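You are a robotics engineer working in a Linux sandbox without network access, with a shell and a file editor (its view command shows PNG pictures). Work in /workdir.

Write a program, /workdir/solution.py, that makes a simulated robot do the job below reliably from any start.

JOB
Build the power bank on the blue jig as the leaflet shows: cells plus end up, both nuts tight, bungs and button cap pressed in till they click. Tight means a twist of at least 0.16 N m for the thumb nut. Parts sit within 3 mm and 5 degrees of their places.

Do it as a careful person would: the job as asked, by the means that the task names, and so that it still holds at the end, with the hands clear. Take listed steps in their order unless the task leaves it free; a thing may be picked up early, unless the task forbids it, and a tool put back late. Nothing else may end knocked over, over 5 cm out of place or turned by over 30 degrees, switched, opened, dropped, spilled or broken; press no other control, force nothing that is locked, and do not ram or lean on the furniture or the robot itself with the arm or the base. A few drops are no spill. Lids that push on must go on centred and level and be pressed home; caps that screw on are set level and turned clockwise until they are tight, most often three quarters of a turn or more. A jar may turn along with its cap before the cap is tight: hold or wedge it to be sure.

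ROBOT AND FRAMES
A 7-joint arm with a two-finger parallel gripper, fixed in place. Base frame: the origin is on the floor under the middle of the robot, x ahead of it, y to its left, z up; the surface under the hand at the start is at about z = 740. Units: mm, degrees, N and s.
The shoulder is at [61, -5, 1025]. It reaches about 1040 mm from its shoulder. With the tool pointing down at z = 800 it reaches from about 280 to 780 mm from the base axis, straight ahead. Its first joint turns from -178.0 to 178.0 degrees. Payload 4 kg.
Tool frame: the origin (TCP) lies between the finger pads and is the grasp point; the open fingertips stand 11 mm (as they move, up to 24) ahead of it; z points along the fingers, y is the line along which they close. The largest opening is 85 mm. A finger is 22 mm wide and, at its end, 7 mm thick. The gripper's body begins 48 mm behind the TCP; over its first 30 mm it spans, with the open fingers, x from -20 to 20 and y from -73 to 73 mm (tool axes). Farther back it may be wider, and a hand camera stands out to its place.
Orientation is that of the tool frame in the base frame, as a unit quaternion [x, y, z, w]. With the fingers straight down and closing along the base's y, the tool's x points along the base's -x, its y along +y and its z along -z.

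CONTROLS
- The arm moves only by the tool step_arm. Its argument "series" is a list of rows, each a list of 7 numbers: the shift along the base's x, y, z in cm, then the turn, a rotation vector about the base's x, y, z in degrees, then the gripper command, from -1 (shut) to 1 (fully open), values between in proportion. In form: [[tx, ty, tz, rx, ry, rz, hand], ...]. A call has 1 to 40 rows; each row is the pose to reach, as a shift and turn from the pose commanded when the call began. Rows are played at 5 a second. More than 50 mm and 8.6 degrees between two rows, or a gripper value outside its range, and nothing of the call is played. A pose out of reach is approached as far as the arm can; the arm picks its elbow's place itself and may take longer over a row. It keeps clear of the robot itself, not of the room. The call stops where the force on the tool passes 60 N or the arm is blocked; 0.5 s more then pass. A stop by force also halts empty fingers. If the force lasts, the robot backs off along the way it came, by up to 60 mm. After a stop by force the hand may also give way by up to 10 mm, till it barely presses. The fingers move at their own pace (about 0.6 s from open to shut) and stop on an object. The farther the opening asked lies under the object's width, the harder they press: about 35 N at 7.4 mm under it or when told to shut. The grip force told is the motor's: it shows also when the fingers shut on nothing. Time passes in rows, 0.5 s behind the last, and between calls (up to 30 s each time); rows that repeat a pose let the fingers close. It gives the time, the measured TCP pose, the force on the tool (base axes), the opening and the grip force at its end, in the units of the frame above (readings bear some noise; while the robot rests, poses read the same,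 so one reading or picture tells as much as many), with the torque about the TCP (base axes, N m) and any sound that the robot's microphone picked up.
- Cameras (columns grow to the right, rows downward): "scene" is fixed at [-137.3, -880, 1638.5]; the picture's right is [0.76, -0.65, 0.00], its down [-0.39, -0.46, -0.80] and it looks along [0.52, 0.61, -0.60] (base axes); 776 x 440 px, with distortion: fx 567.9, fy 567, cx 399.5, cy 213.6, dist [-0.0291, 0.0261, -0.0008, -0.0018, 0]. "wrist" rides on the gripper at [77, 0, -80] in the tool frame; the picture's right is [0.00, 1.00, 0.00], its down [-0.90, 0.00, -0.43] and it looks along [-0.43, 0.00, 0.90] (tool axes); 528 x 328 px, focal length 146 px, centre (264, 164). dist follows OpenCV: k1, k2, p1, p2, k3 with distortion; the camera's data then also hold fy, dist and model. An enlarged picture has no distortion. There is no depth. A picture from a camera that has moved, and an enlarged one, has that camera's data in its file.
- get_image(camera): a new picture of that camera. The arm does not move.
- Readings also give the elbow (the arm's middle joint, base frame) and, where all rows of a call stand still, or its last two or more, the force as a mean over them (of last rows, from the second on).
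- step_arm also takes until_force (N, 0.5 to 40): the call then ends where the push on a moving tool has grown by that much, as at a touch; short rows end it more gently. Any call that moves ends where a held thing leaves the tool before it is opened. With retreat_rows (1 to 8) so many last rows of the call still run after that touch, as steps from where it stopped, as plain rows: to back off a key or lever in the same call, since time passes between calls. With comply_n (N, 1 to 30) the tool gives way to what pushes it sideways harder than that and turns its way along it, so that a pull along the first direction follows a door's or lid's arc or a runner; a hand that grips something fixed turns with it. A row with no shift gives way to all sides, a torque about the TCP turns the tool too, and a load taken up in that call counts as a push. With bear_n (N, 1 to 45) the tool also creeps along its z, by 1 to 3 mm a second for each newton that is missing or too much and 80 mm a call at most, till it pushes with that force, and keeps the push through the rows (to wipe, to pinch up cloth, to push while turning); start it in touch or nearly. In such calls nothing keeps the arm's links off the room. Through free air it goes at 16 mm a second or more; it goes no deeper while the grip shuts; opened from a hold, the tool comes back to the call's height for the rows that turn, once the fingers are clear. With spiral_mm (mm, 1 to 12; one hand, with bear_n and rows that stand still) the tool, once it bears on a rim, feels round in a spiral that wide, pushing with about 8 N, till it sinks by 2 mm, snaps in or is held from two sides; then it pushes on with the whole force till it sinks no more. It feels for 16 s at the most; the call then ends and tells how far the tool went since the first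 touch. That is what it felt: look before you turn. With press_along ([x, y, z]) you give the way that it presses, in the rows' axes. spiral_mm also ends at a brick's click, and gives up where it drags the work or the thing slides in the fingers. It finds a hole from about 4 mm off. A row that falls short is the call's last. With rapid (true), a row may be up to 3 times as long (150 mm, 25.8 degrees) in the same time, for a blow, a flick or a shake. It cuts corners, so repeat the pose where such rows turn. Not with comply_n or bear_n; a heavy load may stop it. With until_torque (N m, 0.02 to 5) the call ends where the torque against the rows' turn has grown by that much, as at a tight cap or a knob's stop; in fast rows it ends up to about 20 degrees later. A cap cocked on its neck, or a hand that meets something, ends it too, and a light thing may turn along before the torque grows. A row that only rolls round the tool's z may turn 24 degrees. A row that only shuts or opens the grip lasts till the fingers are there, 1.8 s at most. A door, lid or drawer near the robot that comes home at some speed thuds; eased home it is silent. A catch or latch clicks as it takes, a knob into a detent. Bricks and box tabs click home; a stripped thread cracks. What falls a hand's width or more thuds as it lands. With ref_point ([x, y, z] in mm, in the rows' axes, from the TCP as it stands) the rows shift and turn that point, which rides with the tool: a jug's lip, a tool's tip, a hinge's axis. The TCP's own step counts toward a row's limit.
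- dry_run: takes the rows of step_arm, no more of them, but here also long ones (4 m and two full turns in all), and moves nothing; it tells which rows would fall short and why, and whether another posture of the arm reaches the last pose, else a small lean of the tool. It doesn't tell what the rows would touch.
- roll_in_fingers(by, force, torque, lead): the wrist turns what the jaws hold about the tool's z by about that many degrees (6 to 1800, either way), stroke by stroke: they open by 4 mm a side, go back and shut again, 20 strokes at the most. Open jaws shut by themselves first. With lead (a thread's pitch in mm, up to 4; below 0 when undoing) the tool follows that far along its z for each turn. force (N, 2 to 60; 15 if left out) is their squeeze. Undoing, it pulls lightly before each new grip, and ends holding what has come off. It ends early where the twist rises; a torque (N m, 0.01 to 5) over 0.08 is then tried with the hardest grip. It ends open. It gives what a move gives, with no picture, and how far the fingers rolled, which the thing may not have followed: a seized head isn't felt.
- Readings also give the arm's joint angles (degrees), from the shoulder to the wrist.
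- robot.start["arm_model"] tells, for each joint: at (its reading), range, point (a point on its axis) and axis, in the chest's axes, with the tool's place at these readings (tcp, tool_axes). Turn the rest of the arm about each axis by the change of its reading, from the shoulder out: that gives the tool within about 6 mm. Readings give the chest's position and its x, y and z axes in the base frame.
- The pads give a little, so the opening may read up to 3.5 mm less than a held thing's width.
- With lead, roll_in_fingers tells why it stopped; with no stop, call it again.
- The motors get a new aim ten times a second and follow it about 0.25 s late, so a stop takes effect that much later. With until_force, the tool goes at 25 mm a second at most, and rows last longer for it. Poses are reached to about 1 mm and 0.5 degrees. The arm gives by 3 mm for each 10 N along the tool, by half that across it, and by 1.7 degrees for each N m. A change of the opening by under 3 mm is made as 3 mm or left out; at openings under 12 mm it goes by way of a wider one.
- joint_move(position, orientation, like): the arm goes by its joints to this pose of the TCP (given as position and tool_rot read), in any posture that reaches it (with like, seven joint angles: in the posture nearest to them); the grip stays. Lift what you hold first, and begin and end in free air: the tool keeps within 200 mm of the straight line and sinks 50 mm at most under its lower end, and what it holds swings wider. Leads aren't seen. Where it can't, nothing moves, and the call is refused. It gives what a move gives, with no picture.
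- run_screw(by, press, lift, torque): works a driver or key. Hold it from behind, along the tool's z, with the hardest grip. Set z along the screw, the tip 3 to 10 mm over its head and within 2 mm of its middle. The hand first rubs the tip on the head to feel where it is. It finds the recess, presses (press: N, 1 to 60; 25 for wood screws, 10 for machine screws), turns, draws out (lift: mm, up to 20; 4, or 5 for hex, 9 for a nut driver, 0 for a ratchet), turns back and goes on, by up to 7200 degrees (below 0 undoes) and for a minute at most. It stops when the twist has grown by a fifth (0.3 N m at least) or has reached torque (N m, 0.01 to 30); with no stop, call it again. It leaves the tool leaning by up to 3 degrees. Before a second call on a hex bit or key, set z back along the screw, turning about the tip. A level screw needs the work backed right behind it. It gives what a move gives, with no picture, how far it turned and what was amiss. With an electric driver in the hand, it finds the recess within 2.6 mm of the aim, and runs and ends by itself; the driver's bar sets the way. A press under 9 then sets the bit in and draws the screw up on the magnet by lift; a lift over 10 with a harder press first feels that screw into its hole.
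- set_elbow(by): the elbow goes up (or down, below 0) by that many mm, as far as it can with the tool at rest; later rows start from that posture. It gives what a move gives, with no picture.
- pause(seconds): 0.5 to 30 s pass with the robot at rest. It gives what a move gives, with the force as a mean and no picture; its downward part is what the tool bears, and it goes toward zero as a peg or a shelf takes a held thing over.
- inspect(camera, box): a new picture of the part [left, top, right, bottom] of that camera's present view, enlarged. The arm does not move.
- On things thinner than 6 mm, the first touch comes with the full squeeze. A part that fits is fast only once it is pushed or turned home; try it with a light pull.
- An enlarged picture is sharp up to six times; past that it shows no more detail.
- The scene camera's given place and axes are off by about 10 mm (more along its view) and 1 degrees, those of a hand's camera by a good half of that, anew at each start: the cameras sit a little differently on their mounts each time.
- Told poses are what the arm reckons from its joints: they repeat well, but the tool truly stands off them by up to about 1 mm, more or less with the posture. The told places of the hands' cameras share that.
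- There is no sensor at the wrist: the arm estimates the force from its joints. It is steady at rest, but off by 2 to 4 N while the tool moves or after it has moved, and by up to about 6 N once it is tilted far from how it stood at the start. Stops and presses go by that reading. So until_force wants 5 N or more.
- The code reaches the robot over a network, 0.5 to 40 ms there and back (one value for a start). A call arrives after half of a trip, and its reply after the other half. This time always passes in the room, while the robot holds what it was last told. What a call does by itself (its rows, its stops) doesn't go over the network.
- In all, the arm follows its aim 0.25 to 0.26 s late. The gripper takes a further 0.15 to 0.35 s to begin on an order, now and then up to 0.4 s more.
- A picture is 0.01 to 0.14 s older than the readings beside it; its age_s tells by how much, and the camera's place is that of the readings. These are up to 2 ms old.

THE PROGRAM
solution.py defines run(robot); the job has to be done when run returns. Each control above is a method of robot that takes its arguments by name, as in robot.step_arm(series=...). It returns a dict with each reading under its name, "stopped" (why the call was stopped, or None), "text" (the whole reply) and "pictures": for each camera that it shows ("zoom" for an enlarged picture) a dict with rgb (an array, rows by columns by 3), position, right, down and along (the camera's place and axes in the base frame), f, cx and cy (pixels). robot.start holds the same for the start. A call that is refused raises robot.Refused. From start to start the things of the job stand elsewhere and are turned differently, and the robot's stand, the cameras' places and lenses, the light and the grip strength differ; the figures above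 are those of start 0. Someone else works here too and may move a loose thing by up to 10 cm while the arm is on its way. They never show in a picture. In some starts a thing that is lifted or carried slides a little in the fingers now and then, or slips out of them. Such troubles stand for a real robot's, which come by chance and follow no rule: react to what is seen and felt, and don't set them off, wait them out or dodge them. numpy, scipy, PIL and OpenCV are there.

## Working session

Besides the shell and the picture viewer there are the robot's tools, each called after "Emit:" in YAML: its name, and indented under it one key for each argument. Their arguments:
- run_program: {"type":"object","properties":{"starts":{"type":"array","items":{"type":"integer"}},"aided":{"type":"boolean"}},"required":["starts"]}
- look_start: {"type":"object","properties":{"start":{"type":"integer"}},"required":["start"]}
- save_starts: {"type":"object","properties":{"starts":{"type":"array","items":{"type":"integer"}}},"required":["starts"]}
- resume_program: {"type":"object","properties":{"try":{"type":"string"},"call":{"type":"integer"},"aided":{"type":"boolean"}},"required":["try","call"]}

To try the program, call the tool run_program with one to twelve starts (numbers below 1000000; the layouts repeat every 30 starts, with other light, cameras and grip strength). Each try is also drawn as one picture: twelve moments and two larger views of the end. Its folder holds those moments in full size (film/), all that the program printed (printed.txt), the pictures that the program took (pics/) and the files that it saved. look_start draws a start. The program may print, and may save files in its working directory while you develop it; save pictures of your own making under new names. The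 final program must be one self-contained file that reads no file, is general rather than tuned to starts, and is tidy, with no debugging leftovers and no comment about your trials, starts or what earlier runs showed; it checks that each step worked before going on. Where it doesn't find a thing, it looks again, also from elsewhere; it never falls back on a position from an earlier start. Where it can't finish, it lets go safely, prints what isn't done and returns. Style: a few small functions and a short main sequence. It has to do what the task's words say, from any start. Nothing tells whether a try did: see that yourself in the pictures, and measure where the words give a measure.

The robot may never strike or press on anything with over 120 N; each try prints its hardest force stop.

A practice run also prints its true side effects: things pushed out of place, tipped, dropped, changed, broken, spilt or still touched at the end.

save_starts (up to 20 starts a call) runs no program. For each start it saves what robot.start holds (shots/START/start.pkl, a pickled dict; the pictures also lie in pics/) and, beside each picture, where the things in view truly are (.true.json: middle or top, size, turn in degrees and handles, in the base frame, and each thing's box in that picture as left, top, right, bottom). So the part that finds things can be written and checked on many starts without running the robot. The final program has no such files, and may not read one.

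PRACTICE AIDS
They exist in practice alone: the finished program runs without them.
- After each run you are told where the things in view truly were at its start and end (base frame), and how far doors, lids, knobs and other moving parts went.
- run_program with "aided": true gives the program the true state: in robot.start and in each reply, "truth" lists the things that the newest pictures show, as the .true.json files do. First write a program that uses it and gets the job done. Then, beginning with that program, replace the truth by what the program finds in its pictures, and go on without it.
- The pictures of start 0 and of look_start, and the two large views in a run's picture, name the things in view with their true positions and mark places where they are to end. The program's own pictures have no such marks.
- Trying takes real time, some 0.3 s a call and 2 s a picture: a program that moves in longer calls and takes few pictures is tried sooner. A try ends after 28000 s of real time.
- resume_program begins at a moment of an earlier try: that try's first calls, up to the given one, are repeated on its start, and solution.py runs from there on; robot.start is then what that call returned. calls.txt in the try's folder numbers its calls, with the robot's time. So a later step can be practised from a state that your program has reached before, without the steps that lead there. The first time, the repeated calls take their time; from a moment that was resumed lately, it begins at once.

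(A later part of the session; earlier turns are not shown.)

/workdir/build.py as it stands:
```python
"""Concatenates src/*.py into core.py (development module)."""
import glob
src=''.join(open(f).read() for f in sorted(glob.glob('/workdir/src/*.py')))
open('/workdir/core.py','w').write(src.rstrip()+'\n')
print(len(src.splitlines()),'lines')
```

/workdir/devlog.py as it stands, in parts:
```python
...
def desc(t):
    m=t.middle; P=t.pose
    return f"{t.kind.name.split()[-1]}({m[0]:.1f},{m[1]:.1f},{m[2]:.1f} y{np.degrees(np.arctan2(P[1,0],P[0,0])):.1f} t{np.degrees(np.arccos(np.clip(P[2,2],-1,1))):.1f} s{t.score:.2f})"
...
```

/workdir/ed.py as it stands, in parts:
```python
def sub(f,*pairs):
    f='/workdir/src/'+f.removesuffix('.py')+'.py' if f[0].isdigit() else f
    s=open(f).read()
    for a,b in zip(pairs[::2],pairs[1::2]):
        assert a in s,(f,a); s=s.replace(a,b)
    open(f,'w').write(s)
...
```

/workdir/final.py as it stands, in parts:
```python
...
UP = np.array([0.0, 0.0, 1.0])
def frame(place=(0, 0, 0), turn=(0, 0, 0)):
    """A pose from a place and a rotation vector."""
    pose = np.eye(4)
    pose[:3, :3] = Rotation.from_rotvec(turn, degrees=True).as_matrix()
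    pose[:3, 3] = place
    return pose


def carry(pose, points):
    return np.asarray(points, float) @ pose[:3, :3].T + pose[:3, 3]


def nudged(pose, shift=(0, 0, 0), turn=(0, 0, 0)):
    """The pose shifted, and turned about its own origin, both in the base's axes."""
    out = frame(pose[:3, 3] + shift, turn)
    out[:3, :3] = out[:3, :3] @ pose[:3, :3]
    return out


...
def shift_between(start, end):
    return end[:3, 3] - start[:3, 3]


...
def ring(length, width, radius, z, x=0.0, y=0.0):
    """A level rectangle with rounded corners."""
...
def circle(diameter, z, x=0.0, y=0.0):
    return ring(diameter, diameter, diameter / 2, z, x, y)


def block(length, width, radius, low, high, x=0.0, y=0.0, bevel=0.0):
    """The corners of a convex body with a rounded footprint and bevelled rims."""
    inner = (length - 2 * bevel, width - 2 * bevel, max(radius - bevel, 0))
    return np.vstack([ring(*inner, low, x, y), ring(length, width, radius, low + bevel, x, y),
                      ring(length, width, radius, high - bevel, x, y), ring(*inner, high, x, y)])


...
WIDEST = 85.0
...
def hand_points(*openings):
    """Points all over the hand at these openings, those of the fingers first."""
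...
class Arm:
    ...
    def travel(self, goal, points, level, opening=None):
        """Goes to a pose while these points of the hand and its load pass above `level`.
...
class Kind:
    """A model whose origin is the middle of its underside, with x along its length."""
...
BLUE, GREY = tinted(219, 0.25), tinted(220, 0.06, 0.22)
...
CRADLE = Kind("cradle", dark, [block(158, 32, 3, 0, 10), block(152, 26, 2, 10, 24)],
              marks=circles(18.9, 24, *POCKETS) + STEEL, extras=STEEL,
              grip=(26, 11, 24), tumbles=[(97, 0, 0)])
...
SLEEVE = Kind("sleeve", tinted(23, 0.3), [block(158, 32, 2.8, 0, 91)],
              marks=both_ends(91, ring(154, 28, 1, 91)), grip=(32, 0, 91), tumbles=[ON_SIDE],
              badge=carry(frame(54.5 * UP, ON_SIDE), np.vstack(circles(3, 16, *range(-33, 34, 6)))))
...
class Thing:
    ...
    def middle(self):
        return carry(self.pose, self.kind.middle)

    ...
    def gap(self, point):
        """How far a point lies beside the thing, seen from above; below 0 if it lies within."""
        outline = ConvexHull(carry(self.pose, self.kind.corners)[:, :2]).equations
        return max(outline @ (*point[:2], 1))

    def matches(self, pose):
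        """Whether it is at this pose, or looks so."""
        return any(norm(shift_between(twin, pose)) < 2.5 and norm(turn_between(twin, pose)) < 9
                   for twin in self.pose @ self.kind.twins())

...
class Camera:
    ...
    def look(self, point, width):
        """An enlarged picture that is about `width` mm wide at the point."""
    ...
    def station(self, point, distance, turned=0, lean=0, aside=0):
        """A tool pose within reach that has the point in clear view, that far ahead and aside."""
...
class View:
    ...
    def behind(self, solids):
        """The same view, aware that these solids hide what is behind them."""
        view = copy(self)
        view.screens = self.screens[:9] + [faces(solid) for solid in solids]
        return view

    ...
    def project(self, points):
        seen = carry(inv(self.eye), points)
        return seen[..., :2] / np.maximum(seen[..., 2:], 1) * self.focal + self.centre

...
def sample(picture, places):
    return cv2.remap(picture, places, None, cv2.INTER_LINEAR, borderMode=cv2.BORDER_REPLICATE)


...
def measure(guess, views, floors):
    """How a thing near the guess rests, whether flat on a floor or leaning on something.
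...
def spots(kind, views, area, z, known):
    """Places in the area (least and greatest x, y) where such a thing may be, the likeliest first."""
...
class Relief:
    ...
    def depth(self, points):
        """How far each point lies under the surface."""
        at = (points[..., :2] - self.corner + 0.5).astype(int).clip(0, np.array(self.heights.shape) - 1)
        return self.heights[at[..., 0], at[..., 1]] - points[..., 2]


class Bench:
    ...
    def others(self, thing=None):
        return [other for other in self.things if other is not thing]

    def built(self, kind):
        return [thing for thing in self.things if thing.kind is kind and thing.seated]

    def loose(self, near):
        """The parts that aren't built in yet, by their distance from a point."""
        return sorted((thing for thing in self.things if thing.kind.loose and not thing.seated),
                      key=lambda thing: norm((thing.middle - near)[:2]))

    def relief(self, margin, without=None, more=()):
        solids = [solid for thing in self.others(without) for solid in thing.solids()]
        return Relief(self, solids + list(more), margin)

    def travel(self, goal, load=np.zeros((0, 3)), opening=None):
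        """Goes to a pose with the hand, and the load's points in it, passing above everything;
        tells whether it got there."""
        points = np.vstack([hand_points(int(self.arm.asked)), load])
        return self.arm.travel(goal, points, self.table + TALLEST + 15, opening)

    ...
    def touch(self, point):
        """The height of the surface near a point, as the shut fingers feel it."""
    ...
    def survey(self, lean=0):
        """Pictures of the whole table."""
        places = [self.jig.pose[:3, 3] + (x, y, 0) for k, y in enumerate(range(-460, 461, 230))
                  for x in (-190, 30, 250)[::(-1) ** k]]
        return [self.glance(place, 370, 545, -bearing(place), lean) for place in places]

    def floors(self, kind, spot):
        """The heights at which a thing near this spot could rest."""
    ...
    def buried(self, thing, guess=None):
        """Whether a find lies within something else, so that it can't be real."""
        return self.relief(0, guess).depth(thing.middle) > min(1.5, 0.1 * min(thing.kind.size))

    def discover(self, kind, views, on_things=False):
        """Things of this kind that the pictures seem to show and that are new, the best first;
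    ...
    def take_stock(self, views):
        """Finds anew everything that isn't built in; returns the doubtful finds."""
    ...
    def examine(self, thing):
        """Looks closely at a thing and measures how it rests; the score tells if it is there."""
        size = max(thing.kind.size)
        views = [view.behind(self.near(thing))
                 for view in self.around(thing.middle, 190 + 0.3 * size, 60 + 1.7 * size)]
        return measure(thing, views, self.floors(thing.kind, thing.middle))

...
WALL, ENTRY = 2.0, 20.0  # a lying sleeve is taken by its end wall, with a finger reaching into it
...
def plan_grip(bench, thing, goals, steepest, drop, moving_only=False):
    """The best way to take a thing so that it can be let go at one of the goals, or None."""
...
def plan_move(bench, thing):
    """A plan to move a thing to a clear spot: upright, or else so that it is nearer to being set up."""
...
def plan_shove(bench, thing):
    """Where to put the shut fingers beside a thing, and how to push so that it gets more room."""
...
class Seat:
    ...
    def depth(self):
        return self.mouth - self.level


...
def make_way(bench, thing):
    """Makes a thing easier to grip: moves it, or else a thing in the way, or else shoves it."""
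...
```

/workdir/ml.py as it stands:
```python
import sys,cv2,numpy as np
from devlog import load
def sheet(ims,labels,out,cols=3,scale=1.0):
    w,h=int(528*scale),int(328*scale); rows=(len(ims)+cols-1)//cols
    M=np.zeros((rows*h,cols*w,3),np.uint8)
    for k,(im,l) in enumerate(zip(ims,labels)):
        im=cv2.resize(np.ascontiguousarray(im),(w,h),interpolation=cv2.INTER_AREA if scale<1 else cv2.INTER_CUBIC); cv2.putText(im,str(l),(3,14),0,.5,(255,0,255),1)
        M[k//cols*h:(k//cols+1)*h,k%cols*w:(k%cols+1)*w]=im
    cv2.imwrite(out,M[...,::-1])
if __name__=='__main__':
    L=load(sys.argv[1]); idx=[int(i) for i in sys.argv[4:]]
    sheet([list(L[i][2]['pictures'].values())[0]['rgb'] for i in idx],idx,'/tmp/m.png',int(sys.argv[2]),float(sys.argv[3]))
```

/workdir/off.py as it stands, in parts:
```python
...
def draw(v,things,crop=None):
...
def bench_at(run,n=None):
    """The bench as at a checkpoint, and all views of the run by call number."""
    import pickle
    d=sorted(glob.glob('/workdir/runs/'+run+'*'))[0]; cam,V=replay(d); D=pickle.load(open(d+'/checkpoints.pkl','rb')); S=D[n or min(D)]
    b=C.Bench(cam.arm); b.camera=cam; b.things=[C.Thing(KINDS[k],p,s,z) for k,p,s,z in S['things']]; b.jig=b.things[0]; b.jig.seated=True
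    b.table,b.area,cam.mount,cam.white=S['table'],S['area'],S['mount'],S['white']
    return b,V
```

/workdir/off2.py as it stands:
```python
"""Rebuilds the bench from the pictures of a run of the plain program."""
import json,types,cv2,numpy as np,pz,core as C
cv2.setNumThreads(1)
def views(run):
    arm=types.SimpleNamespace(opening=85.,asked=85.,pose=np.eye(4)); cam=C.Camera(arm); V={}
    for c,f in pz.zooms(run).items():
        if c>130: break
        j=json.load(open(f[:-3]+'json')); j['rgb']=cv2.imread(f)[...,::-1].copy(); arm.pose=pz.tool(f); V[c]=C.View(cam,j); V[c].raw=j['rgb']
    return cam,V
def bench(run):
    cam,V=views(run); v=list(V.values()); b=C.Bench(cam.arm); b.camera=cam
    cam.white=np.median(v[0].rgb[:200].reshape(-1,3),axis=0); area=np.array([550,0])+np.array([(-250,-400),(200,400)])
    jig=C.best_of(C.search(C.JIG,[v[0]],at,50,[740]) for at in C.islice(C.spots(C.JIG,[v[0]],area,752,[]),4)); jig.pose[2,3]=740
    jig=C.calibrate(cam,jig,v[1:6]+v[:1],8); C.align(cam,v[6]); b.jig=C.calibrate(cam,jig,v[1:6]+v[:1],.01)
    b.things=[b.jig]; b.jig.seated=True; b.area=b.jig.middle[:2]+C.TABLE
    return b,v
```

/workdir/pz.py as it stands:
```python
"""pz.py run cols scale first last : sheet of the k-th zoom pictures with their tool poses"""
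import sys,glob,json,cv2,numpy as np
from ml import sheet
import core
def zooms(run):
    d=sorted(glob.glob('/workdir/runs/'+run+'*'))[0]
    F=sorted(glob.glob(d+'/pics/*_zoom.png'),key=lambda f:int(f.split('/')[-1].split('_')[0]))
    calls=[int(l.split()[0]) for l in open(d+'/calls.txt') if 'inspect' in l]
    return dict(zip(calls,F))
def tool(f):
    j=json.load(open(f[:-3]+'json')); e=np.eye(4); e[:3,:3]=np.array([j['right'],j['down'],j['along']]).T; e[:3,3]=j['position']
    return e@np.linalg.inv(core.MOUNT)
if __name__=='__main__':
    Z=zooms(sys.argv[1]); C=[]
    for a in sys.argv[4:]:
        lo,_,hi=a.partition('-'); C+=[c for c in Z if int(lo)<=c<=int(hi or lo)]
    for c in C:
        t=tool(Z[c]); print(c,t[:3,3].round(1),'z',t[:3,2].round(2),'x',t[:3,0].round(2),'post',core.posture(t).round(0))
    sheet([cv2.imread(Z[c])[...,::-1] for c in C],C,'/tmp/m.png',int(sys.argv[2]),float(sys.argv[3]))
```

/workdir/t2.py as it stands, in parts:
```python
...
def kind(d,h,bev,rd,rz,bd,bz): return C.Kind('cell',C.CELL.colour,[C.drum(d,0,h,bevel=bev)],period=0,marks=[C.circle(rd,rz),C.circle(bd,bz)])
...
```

```bash
cd /workdir; cp -r src old/src_033; cat ed.py; python - <<'E'
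from ed import sub
sub('25_kinds','''JIG = Kind("jig", BLUE, [block(209.2, 84.5, 0, 0, 12)], loose=False, floors=(12,),
           marks=[ring(209.2, 84.5, 0, 12), *(ring(5.4, 43.6, 0, 19.7, x) for x in (-82.1, 82.1)),
                  *(ring(29.8, 5.4, 0, 19.7, x, y) for x in (-64.6, 64.6) for y in (-19.1, 19.1)),
                  *(circle(7.6, 13.8, x, y) for x in (-95.9, 95.9) for y in (-33.4, 33.4))],
           extras=[block(36, 44, 0, 12, 21, x) for x in (-67, 67)])''','''JIG = Kind("jig", BLUE, [block(209.2, 84.5, 0, 0, 12)], loose=False, floors=(12,), extras=NEST,
           marks=[ring(209.2, 84.5, 0, 12), *(wall[-28:] for wall in NEST),
                  *(circle(7.6, 13.8, x, y) for x in (-95.9, 95.9) for y in (-33.4, 33.4))])''',
'''SLOPE = frame(''','''NEST = [block(5.4, 43.6, 0, 12, 19.7, x) for x in (-82.1, 82.1)] + [
    block(29.8, 5.4, 0, 12, 19.7, x, y) for x in (-64.6, 64.6) for y in (-19.1, 19.1)]
SLOPE = frame(''')
sub('60_plan','if firmness > 0.12:','if firmness > (0.7 if length == SLEEVE.grip[2] else 0.12):',
'''        rolls = ((0, 9, -9, 17, -17, 25, -25) if kind is SLEEVE and moving_only and width > WALL
                 else (0, 38, -38) if width < WALL else (0,))''','''        rolls = ((0, 9, -9) if kind is SLEEVE and moving_only and width > WALL
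                 else (0, 38, -38) if width < WALL else (0,))''',
'''frame(-6 * UP, (roll, 0, 0))
                           @ frame(6 * UP)''','''frame(-6 * UP, (roll, 0, 0))
                           @ frame(6 * UP)''')
E
python build.py; cat > t_sv.py <<'E'
import off,core as C,numpy as np,time,sys,cv2,io,contextlib
cv2.setNumThreads(1)
# layout: sleeve x,y,yaw, jig x,y, leaflet x,y
D={0:(755,314,-90,546,5,891,6),1:(750,245,-104,546,55,913,14),8:(802,568,39,546,205,848,203),9:(813,410,-160,546,105,910,43),10:(755,527,57,546,155,890,195),11:(695,533,98,546,205,872,200),
12:(683,139,123,546,105,896,164),13:(788,509,-151,546,155,905,150),14:(754,410,-68,546,105,900,49),15:(753,481,-166,546,155,921,201),16:(719,401,-84,546,105,887,50),17:(781,386,-129,546,5,898,-28),
18:(696,167,144,546,-95,914,-23),19:(846,378,-179,596,55,953,7),20:(784,65,91,596,55,950,55),21:(726,268,91,546,205,900,200),22:(658,366,-120,546,5,894,-46),23:(713,430,-51,546,55,906,55),
24:(857,388,119,546,105,905,11),25:(676,248,85,546,105,892,143),26:(742,490,96,546,105,838,172),27:(773,463,124,546,105,916,151),28:(800,385,-89,546,55,906,10),29:(745,124,123,596,55,959,27)}
b,V=off.bench_at('032_start193',350); keep=[t for t in b.things if t.seated or t.kind in (C.LEAFLET,C.TRAY)]; poses=[t.pose.copy() for t in keep]; area=b.area.copy()
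def ov(p,s):
    return [round(831-min(C.carry(p.grasp,(x,y,23.7))[2] for x in (-9,9)),1) for y in (-16,16)], round(np.degrees(np.arcsin(p.grasp[2,1]))), round(np.degrees(np.arcsin(p.grasp[2,0])))
for k in map(int,sys.argv[1:]):
    x,y,yaw,jx,jy,lx,ly=D[k]
    for t,p in zip(keep,poses): t.pose=C.nudged(p,(lx-905,ly-150,0) if t.kind is C.LEAFLET else (jx-546,jy-155,0))
    b.area=area+(jx-546,jy-155); s=C.Thing(C.SLEEVE,C.frame((x,y,740),(0,0,yaw)),.6); b.things=keep+[s]; t0=time.time()
    p=C.plan_grip(b,s,[b.built(C.CRADLE)[0].pose@C.frame((0,0,10))],50,.5); how='seat'
    if not p: p=C.plan_move(b,s); how='move'
    if p: print(k,how,round(p.cost,1),p.width,ov(p,s),p.goal[:3,2].round(1),round(time.time()-t0),flush=True)
    else:
        try: print(k,'shove',C.plan_shove(b,s)[1].round(),round(time.time()-t0),flush=True)
        except C.Trouble as e: print(k,e)
E
(timeout 150 python t_sv.py 0 1 8 9 10 11 12 13 14 15 16 17 > /tmp/a.txt 2>&1 &  timeout 150 python t_sv.py 18 19 20 21 22 23 24 25 26 27 28 29 > /tmp/b.txt 2>&1; wait); cat /tmp/a.txt /tmp/b.txt
```

```text
def sub(f,*pairs):
    f='/workdir/src/'+f.removesuffix('.py')+'.py' if f[0].isdigit() else f
    s=open(f).read()
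    for a,b in zip(pairs[::2],pairs[1::2]):
        assert a in s,(f,a); s=s.replace(a,b)
    open(f,'w').write(s)
def between(f,a,b,new):
    f='/workdir/src/'+f.removesuffix('.py')+'.py' if f[0].isdigit() else f
    s=open(f).read(); i=s.index(a); j=s.index(b,i) if b else len(s)
    open(f,'w').write(s[:i]+new+s[j:])
1672 lines
0 seat 7.2 32 ([np.float64(19.2), np.float64(19.2)], 0, -30) [-0.  0.  1.] 1
1 seat 3.7 32 ([np.float64(22.8), np.float64(22.8)], 0, 20) [-0.  0.  1.] 0
8 seat 7.9 32 ([np.float64(17.7), np.float64(17.7)], 0, 45) [-0.  0.  1.] 0
9 seat 5.3 32 ([np.float64(19.2), np.float64(19.2)], 0, 30) [-0.  0.  1.] 0
10 seat 5.9 32 ([np.float64(17.8), np.float64(17.8)], 0, 40) [-0.  0.  1.] 0
11 move 8.4 32 ([np.float64(20.1), np.float64(20.1)], 0, -50) [0. 0. 1.] 1
12 seat 1.8 32 ([np.float64(21.0), np.float64(21.0)], 0, 0) [-0.  0.  1.] 0
13 seat 6.0 32 ([np.float64(17.8), np.float64(17.8)], 0, 40) [-0.  0.  1.] 0
14 move 10.2 2.0 ([np.float64(-6.7), np.float64(-6.7)], 0, -45) [0. 0. 1.] 1
15 seat 5.1 32 ([np.float64(19.2), np.float64(19.2)], 0, 30) [-0.  0.  1.] 0
16 seat 7.5 32 ([np.float64(20.1), np.float64(20.1)], 0, 40) [-0.  0.  1.] 1
17 seat 4.3 32 ([np.float64(19.2), np.float64(19.2)], 0, 30) [-0.  0.  1.] 0
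18 seat 1.8 32 ([np.float64(21.0), np.float64(21.0)], 0, 0) [-0.  0.  1.] 0
19 seat 6.2 32 ([np.float64(17.7), np.float64(17.7)], 0, 45) [-0.  0.  1.] 1
20 move 10.7 2.0 ([np.float64(-6.7), np.float64(-6.7)], 0, -45) [0. 0. 1.] 1
21 seat 4.1 32 ([np.float64(22.8), np.float64(22.8)], 0, 20) [-0.  0.  1.] 0
22 seat 2.1 32 ([np.float64(22.2), np.float64(22.2)], 0, 10) [-0.  0.  1.] 0
23 move 10.2 2.0 ([np.float64(-6.7), np.float64(-6.7)], 0, 45) [0. 0. 1.] 1
24 move 9.4 2.0 ([np.float64(-6.7), np.float64(-6.7)], 0, 45) [0. 0. 1.] 1
25 seat 2.1 32 ([np.float64(21.0), np.float64(21.0)], 0, 0) [-0.  0.  1.] 0
26 move 8.8 2.0 ([np.float64(-6.7), np.float64(-6.7)], 0, 45) [0. 0. 1.] 1
27 move 10.1 2.0 ([np.float64(-6.7), np.float64(-6.7)], 0, 45) [0. 0. 1.] 1
28 move 9.1 2.0 ([np.float64(-6.7), np.float64(-6.7)], 0, -45) [0. 0. 1.] 1
29 seat 2.9 32 ([np.float64(22.8), np.float64(22.8)], 0, 20) [-0.  0.  1.] 0
```

```bash
cd /workdir; python - <<'E'
from ed import sub
sub('60_plan','(0.7 if length == SLEEVE.grip[2] else 0.12)','(0.5 if length == SLEEVE.grip[2] else 0.12)',
'''        rolls = ((0, 9, -9) if kind is SLEEVE and moving_only and width > WALL
                 else (0, 38, -38) if width < WALL else (0,))''','''        rolls = (0, 38, -38) if width < WALL else (0,)''')
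E
python build.py; (timeout 150 python t_sv.py 0 8 9 10 11 13 14 15 16 17 19 20 23 24 26 27 28 | sed 's/np.float64//g' > /tmp/a.txt 2>&1 &
python - <<'E'
import off2,off,core as C,time,numpy as np
b,v=off2.bench('033_start20'); print(off.desc(b.jig)); t=time.time(); views=v[7:22]
b.camera.white=np.median([view.rgb[::8, ::8] for view in views], axis=(0, 1, 2))
for name,vs in (('survey',views),('both',views+v[1:6]),('close',v[1:6])):
    print(name,[s.round() for s in C.islice(C.spots(C.BUNG,vs,b.area,751,[]),8)])
    print([off.desc(x) for x in b.discover(C.BUNG,vs)],time.time()-t)
for g in ((615,-6),(591,-11)):
    m=C.measure(C.Thing(C.BUNG,C.frame((*g,752))),[x.behind([]) for x in v[3:6]],b.floors(C.BUNG,np.array([*g,752]))); print(off.desc(m),b.buried(m))
E
wait); cat /tmp/a.txt
```

```text
1671 lines
jig(595.2,53.6,746.0) yaw90.0 tilt0 s0.72
survey [array([592.,  -1., 751.]), array([ 456., -113.,  751.]), array([582.,  85., 751.]), array([628., -17., 751.]), array([616., -41., 751.]), array([604.,  13., 751.]), array([566.,  97., 751.]), array([596.,  73., 751.])]
['bung(454.5,-113.3,746.1) yaw55.1 tilt90 s0.70', 'bung(594.8,-1.3,758.5) yaw-40.2 tilt90 s0.39', 'bung(615.1,-5.8,760.0) yaw89.8 tilt180 s0.22', 'bung(563.1,106.3,759.9) yaw0.5 tilt180 s0.19', 'bung(585.1,96.6,760.0) yaw87.4 tilt180 s0.10', 'bung(605.2,83.8,760.0) yaw83.9 tilt180 s0.08'] 4.246166706085205
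both [array([594.,  -3., 751.]), array([ 456., -113.,  751.]), array([596.,  15., 751.]), array([582.,  85., 751.]), array([562., 125., 751.]), array([566.,  97., 751.]), array([596.,  73., 751.]), array([594., 117., 751.])]
['bung(454.5,-113.3,746.2) yaw55.1 tilt90 s0.71', 'bung(594.8,-1.3,758.0) yaw-40.1 tilt90 s0.41', 'bung(602.0,126.5,760.4) yaw0.3 tilt180 s0.26', 'bung(576.7,93.5,760.1) yaw91.2 tilt180 s0.10', 'bung(603.5,83.9,760.0) yaw108.2 tilt180 s0.08'] 12.944175720214844
close [array([594.,  -3., 751.]), array([ 458., -111.,  751.]), array([592.,  15., 751.]), array([562., 125., 751.]), array([582.,  85., 751.]), array([568.,  97., 751.]), array([596.,  73., 751.]), array([594., 117., 751.])]
['bung(454.0,-113.4,745.9) yaw54.9 tilt90 s0.71', 'bung(594.8,-1.3,758.0) yaw-39.9 tilt90 s0.42', 'bung(605.4,123.4,759.0) yaw90.6 tilt180 s0.27', 'bung(576.7,93.5,760.1) yaw91.0 tilt180 s0.11', 'bung(607.0,64.1,760.0) yaw23.0 tilt180 s0.08'] 17.969594955444336
[0] measure bung(614.7,-5.4,748.7 y90.5 t180.0 s0.21) bung(608.0,-7.8,751.4 y82.9 t152.5 s0.23)
bung(614.7,-5.4,748.7) yaw90.5 tilt180 s0.21 True
[0] measure bung(594.8,-1.3,757.9 y-40.5 t89.9 s0.44) bung(594.8,-1.3,757.9 y-40.2 t90.7 s0.45)
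bung(594.8,-1.3,757.9) yaw-40.5 tilt90 s0.44 False
0 seat 7.2 32 ([(19.2), (19.2)], 0, -30) [-0.  0.  1.] 1
8 seat 7.9 32 ([(17.7), (17.7)], 0, 45) [-0.  0.  1.] 1
9 seat 5.3 32 ([(19.2), (19.2)], 0, 30) [-0.  0.  1.] 0
10 seat 5.9 32 ([(17.8), (17.8)], 0, 40) [-0.  0.  1.] 1
11 move 8.4 32 ([(20.1), (20.1)], 0, -50) [0. 0. 1.] 2
13 seat 6.0 32 ([(17.8), (17.8)], 0, 40) [-0.  0.  1.] 1
14 move 10.2 2.0 ([(-6.7), (-6.7)], 0, -45) [0. 0. 1.] 2
15 seat 5.1 32 ([(19.2), (19.2)], 0, 30) [-0.  0.  1.] 0
16 seat 7.5 32 ([(20.1), (20.1)], 0, 40) [-0.  0.  1.] 1
17 seat 4.3 32 ([(19.2), (19.2)], 0, 30) [-0.  0.  1.] 0
19 seat 6.2 32 ([(17.7), (17.7)], 0, 45) [-0.  0.  1.] 1
20 move 10.7 2.0 ([(-6.7), (-6.7)], 0, -45) [0. 0. 1.] 2
23 move 10.2 2.0 ([(-6.7), (-6.7)], 0, 45) [0. 0. 1.] 1
24 move 9.4 2.0 ([(-6.7), (-6.7)], 0, 45) [0. 0. 1.] 2
26 move 8.8 2.0 ([(-6.7), (-6.7)], 0, 45) [0. 0. 1.] 2
27 move 10.1 2.0 ([(-6.7), (-6.7)], 0, 45) [0. 0. 1.] 2
28 move 9.1 2.0 ([(-6.7), (-6.7)], 0, -45) [0. 0. 1.] 2
```

```bash
cd /workdir; sed -n 25,105p src/50_bench.py; grep -n "def make_way" -B14 -A14 src/70_work.py; sed -n '/^def put_in/,$p' src/70_work.py
```

```text
class Bench:
    """What is known of the table and the things on it."""

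    def __init__(self, arm):
        self.arm, self.camera = arm, Camera(arm)
        self.table, self.things, self.jig, self.area = 740.0, [], None, None
        self.misses = []    # the tool's poses in grips that came to nothing
        self.fallen = set()  # the kinds of the parts that slipped out of the fingers

    def others(self, thing=None):
        return [other for other in self.things if other is not thing]

    def built(self, kind):
        return [thing for thing in self.things if thing.kind is kind and thing.seated]

    def loose(self, near):
        """The parts that aren't built in yet, by their distance from a point."""
        return sorted((thing for thing in self.things if thing.kind.loose and not thing.seated),
                      key=lambda thing: norm((thing.middle - near)[:2]))

    def relief(self, margin, without=None, more=()):
        solids = [solid for thing in self.others(without) for solid in thing.solids()]
        return Relief(self, solids + list(more), margin)

    def travel(self, goal, load=np.zeros((0, 3)), opening=None):
        """Goes to a pose with the hand, and the load's points in it, passing above everything;
        tells whether it got there."""
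        points = np.vstack([hand_points(int(self.arm.asked)), load])
        return self.arm.travel(goal, points, self.table + TALLEST + 15, opening)

    def glance(self, point, distance, width, turned=0, lean=0, aside=0):
        """A picture of a point from as near to that distance as the things around it allow."""
        pose = self.camera.station(point, distance, turned, lean, aside)
        if self.things:
            relief = self.relief(12)
            for farther in range(0, 200, 20):
                pose = self.camera.station(point, distance + farther, turned, lean, aside)
                if relief.depth(carry(pose, hand_points(int(WIDEST)))).max() < -20:
                    break
            else:
                pose = self.camera.station(point, distance + 100, 0, 35)
        self.travel(pose)
        return self.camera.look(point, width)

    def around(self, point, distance, width):
        """Pictures of a point from the left, from the front and from the right."""
        return [self.glance(point, distance + more, width, 0, lean, aside * distance)
                for more, lean, aside in ((0, 10, 0.9), (30, 35, 0), (0, 10, -0.9))]

    def find_jig(self):
        """Finds the jig, and with it the table and the camera's true place on the hand."""
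        for y in (0, 250, -250):
            spot = np.array([550, y, self.table])
            view = self.glance(spot, 380, 800)
            self.camera.white = np.median(view.rgb[:200].reshape(-1, 3), axis=0)
            area = spot[:2] + np.array([(-250, -400), (200, 400)])
            found = [search(JIG, [view], at, 50, [self.table])
                     for at in islice(spots(JIG, [view], area, self.table + 12, []), 4)]
            jig = best_of(found)
            if jig and jig.score > 0.3:
                views = [self.glance(jig.middle, 245, 420, turned, 10) for turned in (100, -100)]
                views += self.around(jig.middle, 270, 340)
                close = self.camera.look(self.arm.pose[:3, 3], 130)
                jig.pose[2, 3] = self.touch(np.r_[jig.middle[:2], self.table + 12]) - 12
                jig = calibrate(self.camera, jig, views + [view], 8)
                fingers = align(self.camera, close)
                self.jig = calibrate(self.camera, jig, views + [view], 0.01)
                say("jig", desc(self.jig), fingers.score, shift_between(close.tool, fingers.pose), (self.camera.mount - MOUNT)[:3, 3], turn_between(MOUNT, self.camera.mount))  # DBG
                if min(self.jig.score, fingers.score) > 0.4:
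                    self.table, self.things, self.jig.seated = self.jig.pose[2, 3], [self.jig], True
                    self.area = self.jig.middle[:2] + TABLE
                    return
        raise Trouble("the jig was not found")

    def touch(self, point):
        """The height of the surface near a point, as the shut fingers feel it."""
        tool = tool_pose(point + UP * fingertips(0), 0)
        self.travel(nudged(tool, 15 * UP), opening=0)
        height = self.arm.lower(tool, 4, 0, -4, -8)
        self.arm.move(nudged(tool, 40 * UP))
134-        raise
135-
136-
137-def shove(bench, thing):
138-    """Pushes a thing toward the open with the shut fingers."""
139-    tool, way = plan_shove(bench, thing)
140-    if not bench.travel(reachable(nudged(tool, 30 * UP)), opening=0):
141-        raise Trouble(f"the {thing.kind.name} was out of reach")
142-    if bench.arm.lower(tool, 0) < 1.5:
143-        bench.arm.move(nudged(tool, way), step=5, until_force=12)
144-    bench.arm.move(nudged(bench.arm.aim, 30 * UP - way / 10), step=8)
145-    thing.pose = nudged(thing.pose, shift_between(tool, bench.arm.pose) * (0.8, 0.8, 0))
146-
147-
148:def make_way(bench, thing):
149-    """Makes a thing easier to grip: moves it, or else a thing in the way, or else shoves it."""
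150-    for other in bench.loose(thing.middle):
151-        if other.gap(thing.middle) < 35 + other.top - bench.table:
152-            other = thing if other is thing else bench.locate(other.kind, other.middle)
153-            plan = other and plan_move(bench, other)
154-            if plan:
155-                with holding(bench, other, plan):
156-                    return set_down(bench, other, plan)
157-    return shove(bench, thing)
158-
159-
160-# ---------------------------------------------------------------- building
161-
162-def aim(bench, thing, plan, seat):
def put_in(bench, part, seat, goal):
    """Builds a part in at the goal and returns it. If it can't be gripped for that, makes way for it."""
    if seat.fasten is slide_in and part.matches(goal):
        part.pose, part.seated = goal, True
        return part
    plan = plan_grip(bench, part, [goal], seat.steepest, seat.drop)
    if not plan:
        return make_way(bench, part)
    try:
        with holding(bench, part, plan):
            seat.fasten(bench.arm, part, plan, seat, aim(bench, part, plan, seat))
            let_go(bench.arm, part, plan)
    except Trouble:
        if part.score or part.gap(goal[:3, 3]) > 0 or seat.fasten is not slide_in:
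            raise
    part.pose = goal
    part.seated = bool(in_place(bench, part, 0.25 if part.score else 0.42))
    if not part.seated:
        raise Trouble("it is not in its place")
    return part


def try_slot(bench, bung, seat, goal):
    """Lowers a bung lightly toward the goal and puts it aside; returns whether it sank in."""
    plan, sank = plan_grip(bench, bung, [goal], seat.steepest, seat.drop), False
    if not plan:
        return make_way(bench, bung)
    with holding(bench, bung, plan):
        tool = aim(bench, bung, plan, seat)
        with suppress(Trouble):
            sank = bool(feel_in(bench.arm, tool, seat.depth, 0, 3) < 3)
    say("sank", sank)  # DBG
    recover(bench, bung, plan)
    return sank


def persist(step, bench, seat, goal):
    """Finds a part for the seat and tries the step with it, again and again until it has a result."""
    part = None
    for _ in range(25):
        try:
            part = bench.locate(seat.kind, part.middle if part else SHOULDER)
            if not part:
                break
            result = step(bench, part, seat, goal)
            if result is not None:
                return result
        except (Trouble, bench.arm.robot.Refused) as trouble:
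            print(f"{seat.kind.name}: {trouble}; trying again")
            say("TROUBLE", trouble)  # DBG
    raise Trouble(f"a {seat.kind.name} could not be built in")


def check_lid(bench, lid, seat, base):
    """A lid that has fallen may be upside down without looking so. Then a bung meets no catch
    in its slot, and the lid is taken off and turned over."""
    bungs, goal = SEATS[-1], lid.pose
    while LID in bench.fallen:
        bench.fallen.remove(LID)
        if persist(try_slot, bench, bungs, base @ frame((SLOTS[0], 0, bungs.level))):
            lid.pose, lid.seated = goal @ LID.flip, False
            lid = persist(put_in, bench, seat, goal)


def build(bench):
    for seat in SEATS:
        for x in seat.places[len(bench.built(seat.kind)):]:
            say("=====", seat.kind.name, x)  # DBG
            base = bench.built(CRADLE)[0].pose if bench.built(CRADLE) else bench.jig.pose @ frame((0, 0, 12))
            thing = persist(put_in, bench, seat, base @ frame((x, 0, seat.level)))
            if seat.kind is CRADLE:
                thing.pose = fit(thing, bench.around(thing.middle, 230, 260), (2, 2, 0.1, 0.01, 0.01, 1)).pose
                say("cradle", desc(thing), inv(bench.jig.pose) @ thing.pose[:, 3])  # DBG
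            elif seat.kind is LID:
                check_lid(bench, thing, seat, base)
            checkpoint(bench, seat, x)  # DBG


def run(robot):
    arm = Arm(robot)
    bench = Bench(arm)
    try:
        bench.find_jig()
        bench.take_stock(bench.survey())
        checkpoint(bench, None, 0)  # DBG
        build(bench)
        print("The power bank is built.")
    except (Trouble, robot.Refused) as trouble:
        missing = [seat.kind.name for seat in SEATS if len(bench.built(seat.kind)) < len(seat.places)]
        print(f"Not done: {trouble}. Still missing: {', '.join(missing)}.")
    arm.move(reachable(nudged(arm.aim, 100 * UP)))
```

```bash
cd /workdir; python - <<'E'
from ed import sub,between
sub('60_plan','(0.5 if length == SLEEVE.grip[2] else 0.12)','(0.7 if length == SLEEVE.grip[2] else 0.12)')
sub('50_bench','''        self.misses = []    # the tool's poses in grips that came to nothing
        self.fallen = set()  #''','''        self.misses = []     # the tool's poses in grips that came to nothing
        self.bumps = []      # the poses for a look on the way to which the hand met something
        self.fallen = set()  #''',
'''                if relief.depth(carry(pose, hand_points(int(WIDEST)))).max() < -20:
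                    break
            else:
                pose = self.camera.station(point, distance + 100, 0, 35)
        self.travel(pose)
        return self.camera.look(point, width)
''','''                if (relief.depth(carry(pose, hand_points(0, WIDEST / 2, WIDEST))).max() < -20
                        and all(norm(shift_between(pose, bump)) > 50 for bump in self.bumps)):
                    break
            else:
                pose = self.camera.station(point, distance + 100, 0, 35)
        try:
            self.travel(pose)
        except Trouble:
            self.bumps.append(pose)
            raise
        return self.camera.look(point, width)
''',
'''self.touch(np.r_[jig.middle[:2], self.table + 12]) - 12''','''self.touch(bare_spot(jig, view, self.table + 12)) - 12''')
sub('40_find','''def calibrate(''','''def bare_spot(jig, view, z):
    """A point near the middle of the jig, at this height, where nothing lies on it."""
    def clutter(x):
        patch = carry(jig.pose, list(product(range(x - 15, x + 16, 2), range(-15, 16, 2), [12])))
        return sample(view.rgb, view.project(patch)[None].astype(np.float32)).std(1).sum() * (1 + abs(x) / 50)

    return np.r_[carry(jig.pose, (min((0, -26, 26), key=clutter), 0, 0))[:2], z]


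def calibrate(''')
sub('70_work','''def put_in(bench, part, seat, goal):
    """Builds a part in at the goal and returns it. If it can't be gripped for that, makes way for it."""
    if seat.fasten is slide_in and part.matches(goal):
        part.pose, part.seated = goal, True
        return part
''','''def intruder(bench, part, goal):
    """A loose thing, freshly measured, that lies where the part is to go, or None."""
    place = Thing(part.kind, goal)
    for other in bench.loose(place.middle):
        if other is not part and place.gap(other.middle) < other.kind.size[1] / 2 + 2:
            seen = bench.examine(other)
            bench.things = bench.others(other)
            if seen.score > 0.3 and not bench.buried(seen):
                bench.things.append(seen)
                return seen
    return None


def put_in(bench, part, seat, goal):
    """Builds a part in at the goal and returns it. If its place isn't free, or it can't be
    gripped for that, makes way for it."""
    if seat.fasten is slide_in and part.matches(goal):
        part.pose, part.seated = goal, True
        return part
    other = intruder(bench, part, goal)
    if other:
        return make_way(bench, other)
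''',
'''    part = None
    for _ in range(25):
        try:
            part = bench''','''    part = None
    for attempt in range(25):
        try:
            if seat.kind is CRADLE and attempt % 4 == 3:
                bench.take_stock(bench.survey(15))
            part = bench''')
E
python build.py; python mkfinal.py; rm -f /tmp/m.png; cat > t_20.py <<'E'
import off2,off,core as C,time,numpy as np
from ml import sheet
b,v=off2.bench('033_start20'); t=time.time()
print(C.bare_spot(b.jig,v[0],752))
b.things+=[C.Thing(C.TRAY,C.frame((641,-235.3,740),(0,0,-90.3))),C.Thing(C.RACK,C.frame((618.3,318.8,740),(0,0,103.6))),C.Thing(C.SLEEVE,C.frame((783,64,740),(0,0,91))),C.Thing(C.CRADLE,C.frame((391,199,740),(0,0,111))),
  C.Thing(C.CELL,C.frame((707,23,740))),C.Thing(C.PILLAR,C.frame((413,19,740))),C.Thing(C.NUT,C.frame((676,-24,740))),C.Thing(C.SPACER,C.frame((672,94,740))),C.Thing(C.LEAFLET,C.frame((850,17,740),(0,0,85)))]
m=C.measure(C.Thing(C.BUNG,C.frame((593,-3,752))),[x.behind([]) for x in v[3:6]],b.floors(C.BUNG,np.array([593,-3,752]))); b.things.append(m)
sheet([off.draw(x,[m],110) for x in v[1:6]],range(5),'/tmp/m.png',3,.8)
p=C.plan_move(b,m)
print(p and (p.cost,p.width,p.play,p.grasp.round(2),p.goal.round(2)))
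try: print(C.plan_shove(b,m))
except C.Trouble as e: print(e)
print(time.time()-t)
E
python t_20.py
```

```text
1705 lines
1674 lines; longer than 110: []
unused local scan score
unused local scan score
unused local spots layer
unused local spots layer
unused arg press_in plan
[595.20181145  53.64934779 752.        ]
[0] measure bung(594.8,-1.3,757.9 y-40.5 t89.9 s0.43) bung(594.8,-1.3,758.0 y-40.5 t88.8 s0.43)
(np.float64(6.0493680763537245), 16.0, (6, 11), array([[-6.6000e-01,  6.5000e-01,  3.8000e-01,  5.9231e+02],
       [ 5.6000e-01,  7.6000e-01, -3.3000e-01,  9.4000e-01],
       [-5.0000e-01, -0.0000e+00, -8.7000e-01,  7.8175e+02],
       [ 0.0000e+00,  0.0000e+00,  0.0000e+00,  1.0000e+00]]), array([[ 5.9000e-01,  0.0000e+00,  8.1000e-01,  3.2374e+02],
       [-8.1000e-01,  0.0000e+00,  5.9000e-01, -3.7507e+02],
       [ 0.0000e+00, -1.0000e+00,  0.0000e+00,  7.4600e+02],
       [ 0.0000e+00,  0.0000e+00,  0.0000e+00,  1.0000e+00]]))
(array([[ 9.65925826e-01,  2.58819045e-01,  3.16961915e-17,
         6.21046411e+02],
       [ 2.58819045e-01, -9.65925826e-01, -1.18291797e-16,
         5.74531995e+00],
       [ 0.00000000e+00,  1.22464680e-16, -1.00000000e+00,
         7.85996665e+02],
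       [ 0.00000000e+00,  0.00000000e+00,  0.00000000e+00,
         1.00000000e+00]]), array([-63.75110454, -17.08205698,   0.        ]))
13.713791608810425
```

View /tmp/m.png

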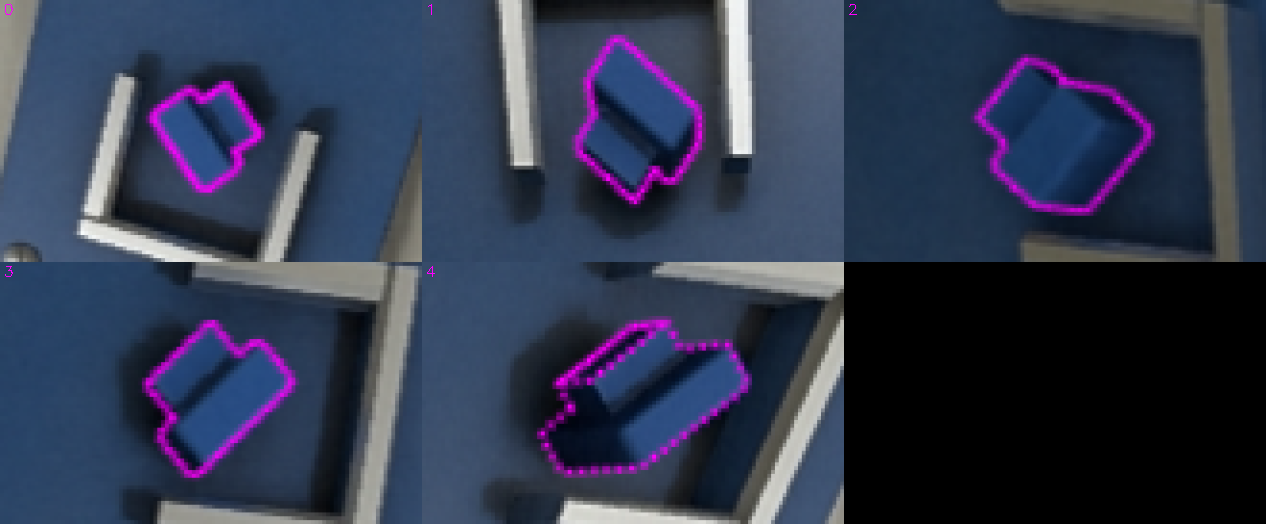

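```bash
cd /workdir; rm -f /tmp/m.png; python pz.py 033_start25 8 0.38 75-260 | awk '{printf "%s ", $1}'
```

```text
76 78 80 82 84 86 88 90 97 99 104 106 108 110 112 119 121 126 128 130 132 134 141 143 148 150 152 154 156 163 165 167 169 171 173 175 177 179 181 183 190 192 199 201 203 206 214 216 221 223 225 227 229 236 238 243 245 247 249 251 258 260 
```

View /tmp/m.png

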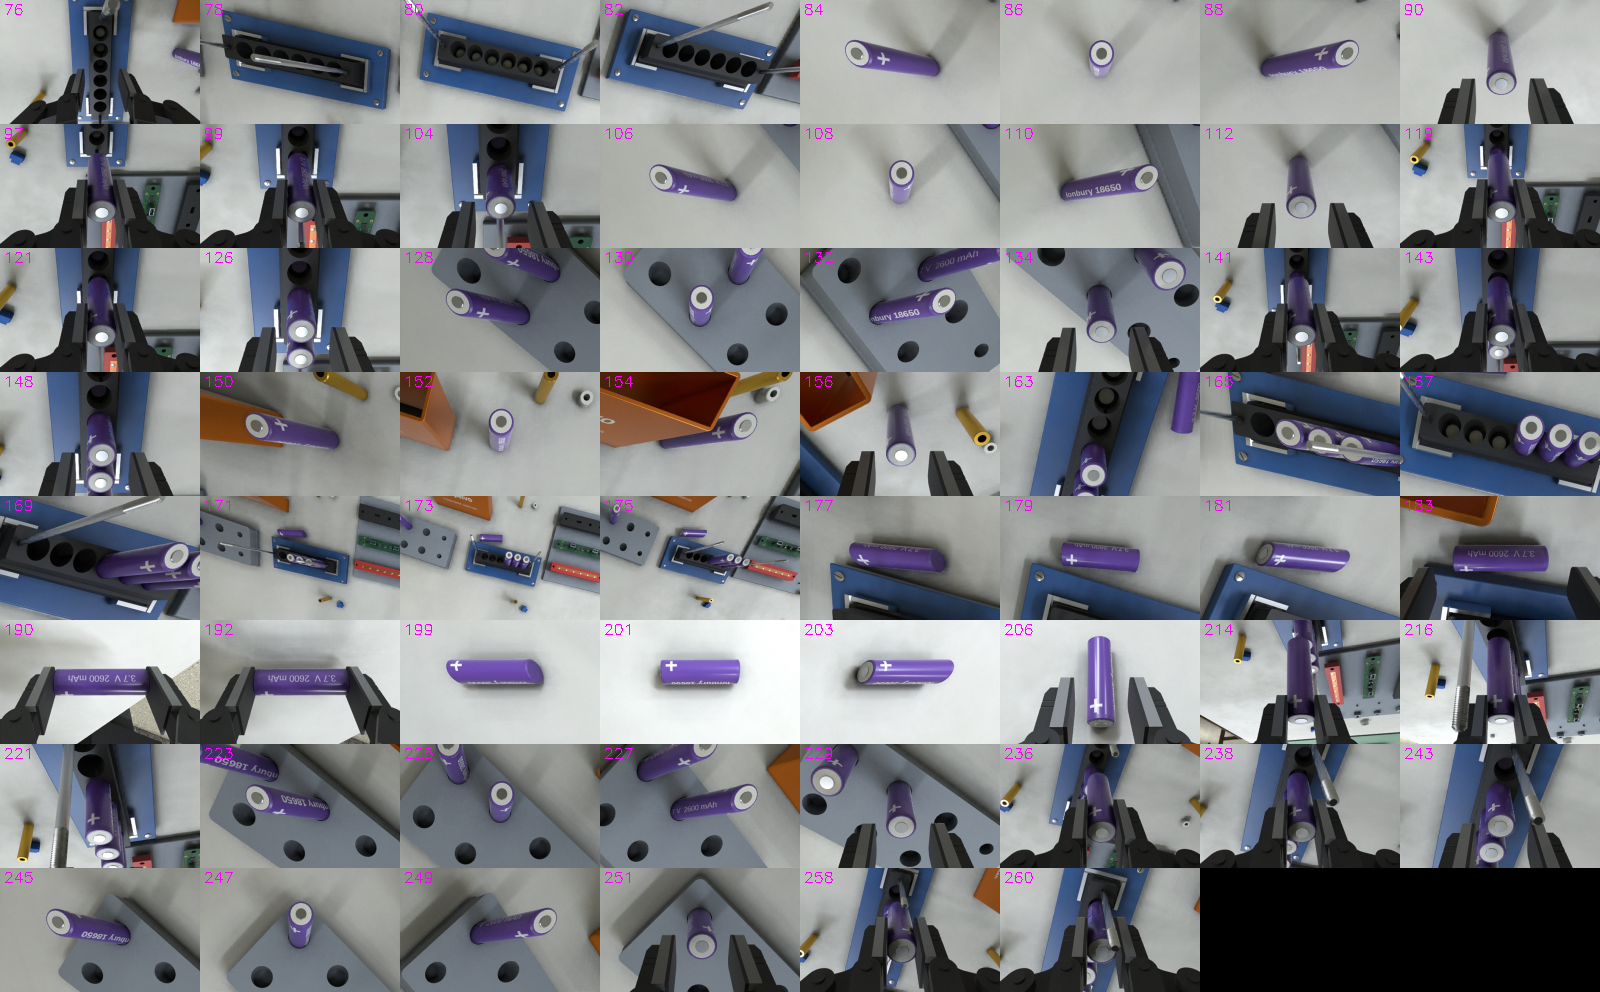

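```bash
cd /workdir; python mkfinal.py >/dev/null && cp final.py solution.py && cp final.py old/final_034.py; python -c "import solution"; diff old/final_033.py solution.py
```

```text
402a403,404
> NEST = [block(5.4, 43.6, 0, 12, 19.7, x) for x in (-82.1, 82.1)] + [
>     block(29.8, 5.4, 0, 12, 19.7, x, y) for x in (-64.6, 64.6) for y in (-19.1, 19.1)]
405,409c407,409
< JIG = Kind("jig", BLUE, [block(209.2, 84.5, 0, 0, 12)], loose=False, floors=(12,),
<            marks=[ring(209.2, 84.5, 0, 12), *(ring(5.4, 43.6, 0, 19.7, x) for x in (-82.1, 82.1)),
<                   *(ring(29.8, 5.4, 0, 19.7, x, y) for x in (-64.6, 64.6) for y in (-19.1, 19.1)),
<                   *(circle(7.6, 13.8, x, y) for x in (-95.9, 95.9) for y in (-33.4, 33.4))],
<            extras=[block(36, 44, 0, 12, 21, x) for x in (-67, 67)])
---
> JIG = Kind("jig", BLUE, [block(209.2, 84.5, 0, 0, 12)], loose=False, floors=(12,), extras=NEST,
>            marks=[ring(209.2, 84.5, 0, 12), *(wall[-28:] for wall in NEST),
>                   *(circle(7.6, 13.8, x, y) for x in (-95.9, 95.9) for y in (-33.4, 33.4))])
856a857,865
> def bare_spot(jig, view, z):
>     """A point near the middle of the jig, at this height, where nothing lies on it."""
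>     def clutter(x):
>         patch = carry(jig.pose, list(product(range(x - 15, x + 16, 2), range(-15, 16, 2), [12])))
>         return sample(view.rgb, view.project(patch)[None].astype(np.float32)).std(1).sum() * (1 + abs(x) / 50)
> 
>     return np.r_[carry(jig.pose, (min((0, -26, 26), key=clutter), 0, 0))[:2], z]
> 
> 
909c918,919
<         self.misses = []    # the tool's poses in grips that came to nothing
---
>         self.misses = []     # the tool's poses in grips that came to nothing
>         self.bumps = []      # the poses for a look on the way to which the hand met something
940c950,951
<                 if relief.depth(carry(pose, hand_points(int(WIDEST)))).max() < -20:
---
>                 if (relief.depth(carry(pose, hand_points(0, WIDEST / 2, WIDEST))).max() < -20
>                         and all(norm(shift_between(pose, bump)) > 50 for bump in self.bumps)):
944c955,959
<         self.travel(pose)
---
>         try:
>             self.travel(pose)
>         except Trouble:
>             self.bumps.append(pose)
>             raise
966c981
<                 jig.pose[2, 3] = self.touch(np.r_[jig.middle[:2], self.table + 12]) - 12
---
>                 jig.pose[2, 3] = self.touch(bare_spot(jig, view, self.table + 12)) - 12
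1156c1171
<         if firmness > 0.12:
---
>         if firmness > (0.7 if length == SLEEVE.grip[2] else 0.12):
1204,1205c1219
<         rolls = ((0, 9, -9, 17, -17, 25, -25) if kind is SLEEVE and moving_only and width > WALL
<                  else (0, 38, -38) if width < WALL else (0,))
---
>         rolls = (0, 38, -38) if width < WALL else (0,)
1556a1571,1583
> def intruder(bench, part, goal):
>     """A loose thing, freshly measured, that lies where the part is to go, or None."""
>     place = Thing(part.kind, goal)
>     for other in bench.loose(place.middle):
>         if other is not part and place.gap(other.middle) < other.kind.size[1] / 2 + 2:
>             seen = bench.examine(other)
>             bench.things = bench.others(other)
>             if seen.score > 0.3 and not bench.buried(seen):
>                 bench.things.append(seen)
>                 return seen
>     return None
> 
> 
1558c1585,1586
<     """Builds a part in at the goal and returns it. If it can't be gripped for that, makes way for it."""
---
>     """Builds a part in at the goal and returns it. If its place isn't free, or it can't be
>     gripped for that, makes way for it."""
1561a1590,1592
>     other = intruder(bench, part, goal)
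>     if other:
>         return make_way(bench, other)
1595c1626
<     for _ in range(25):
---
>     for attempt in range(25):
1596a1628,1629
>             if seat.kind is CRADLE and attempt % 4 == 3:
>                 bench.take_stock(bench.survey(15))
```

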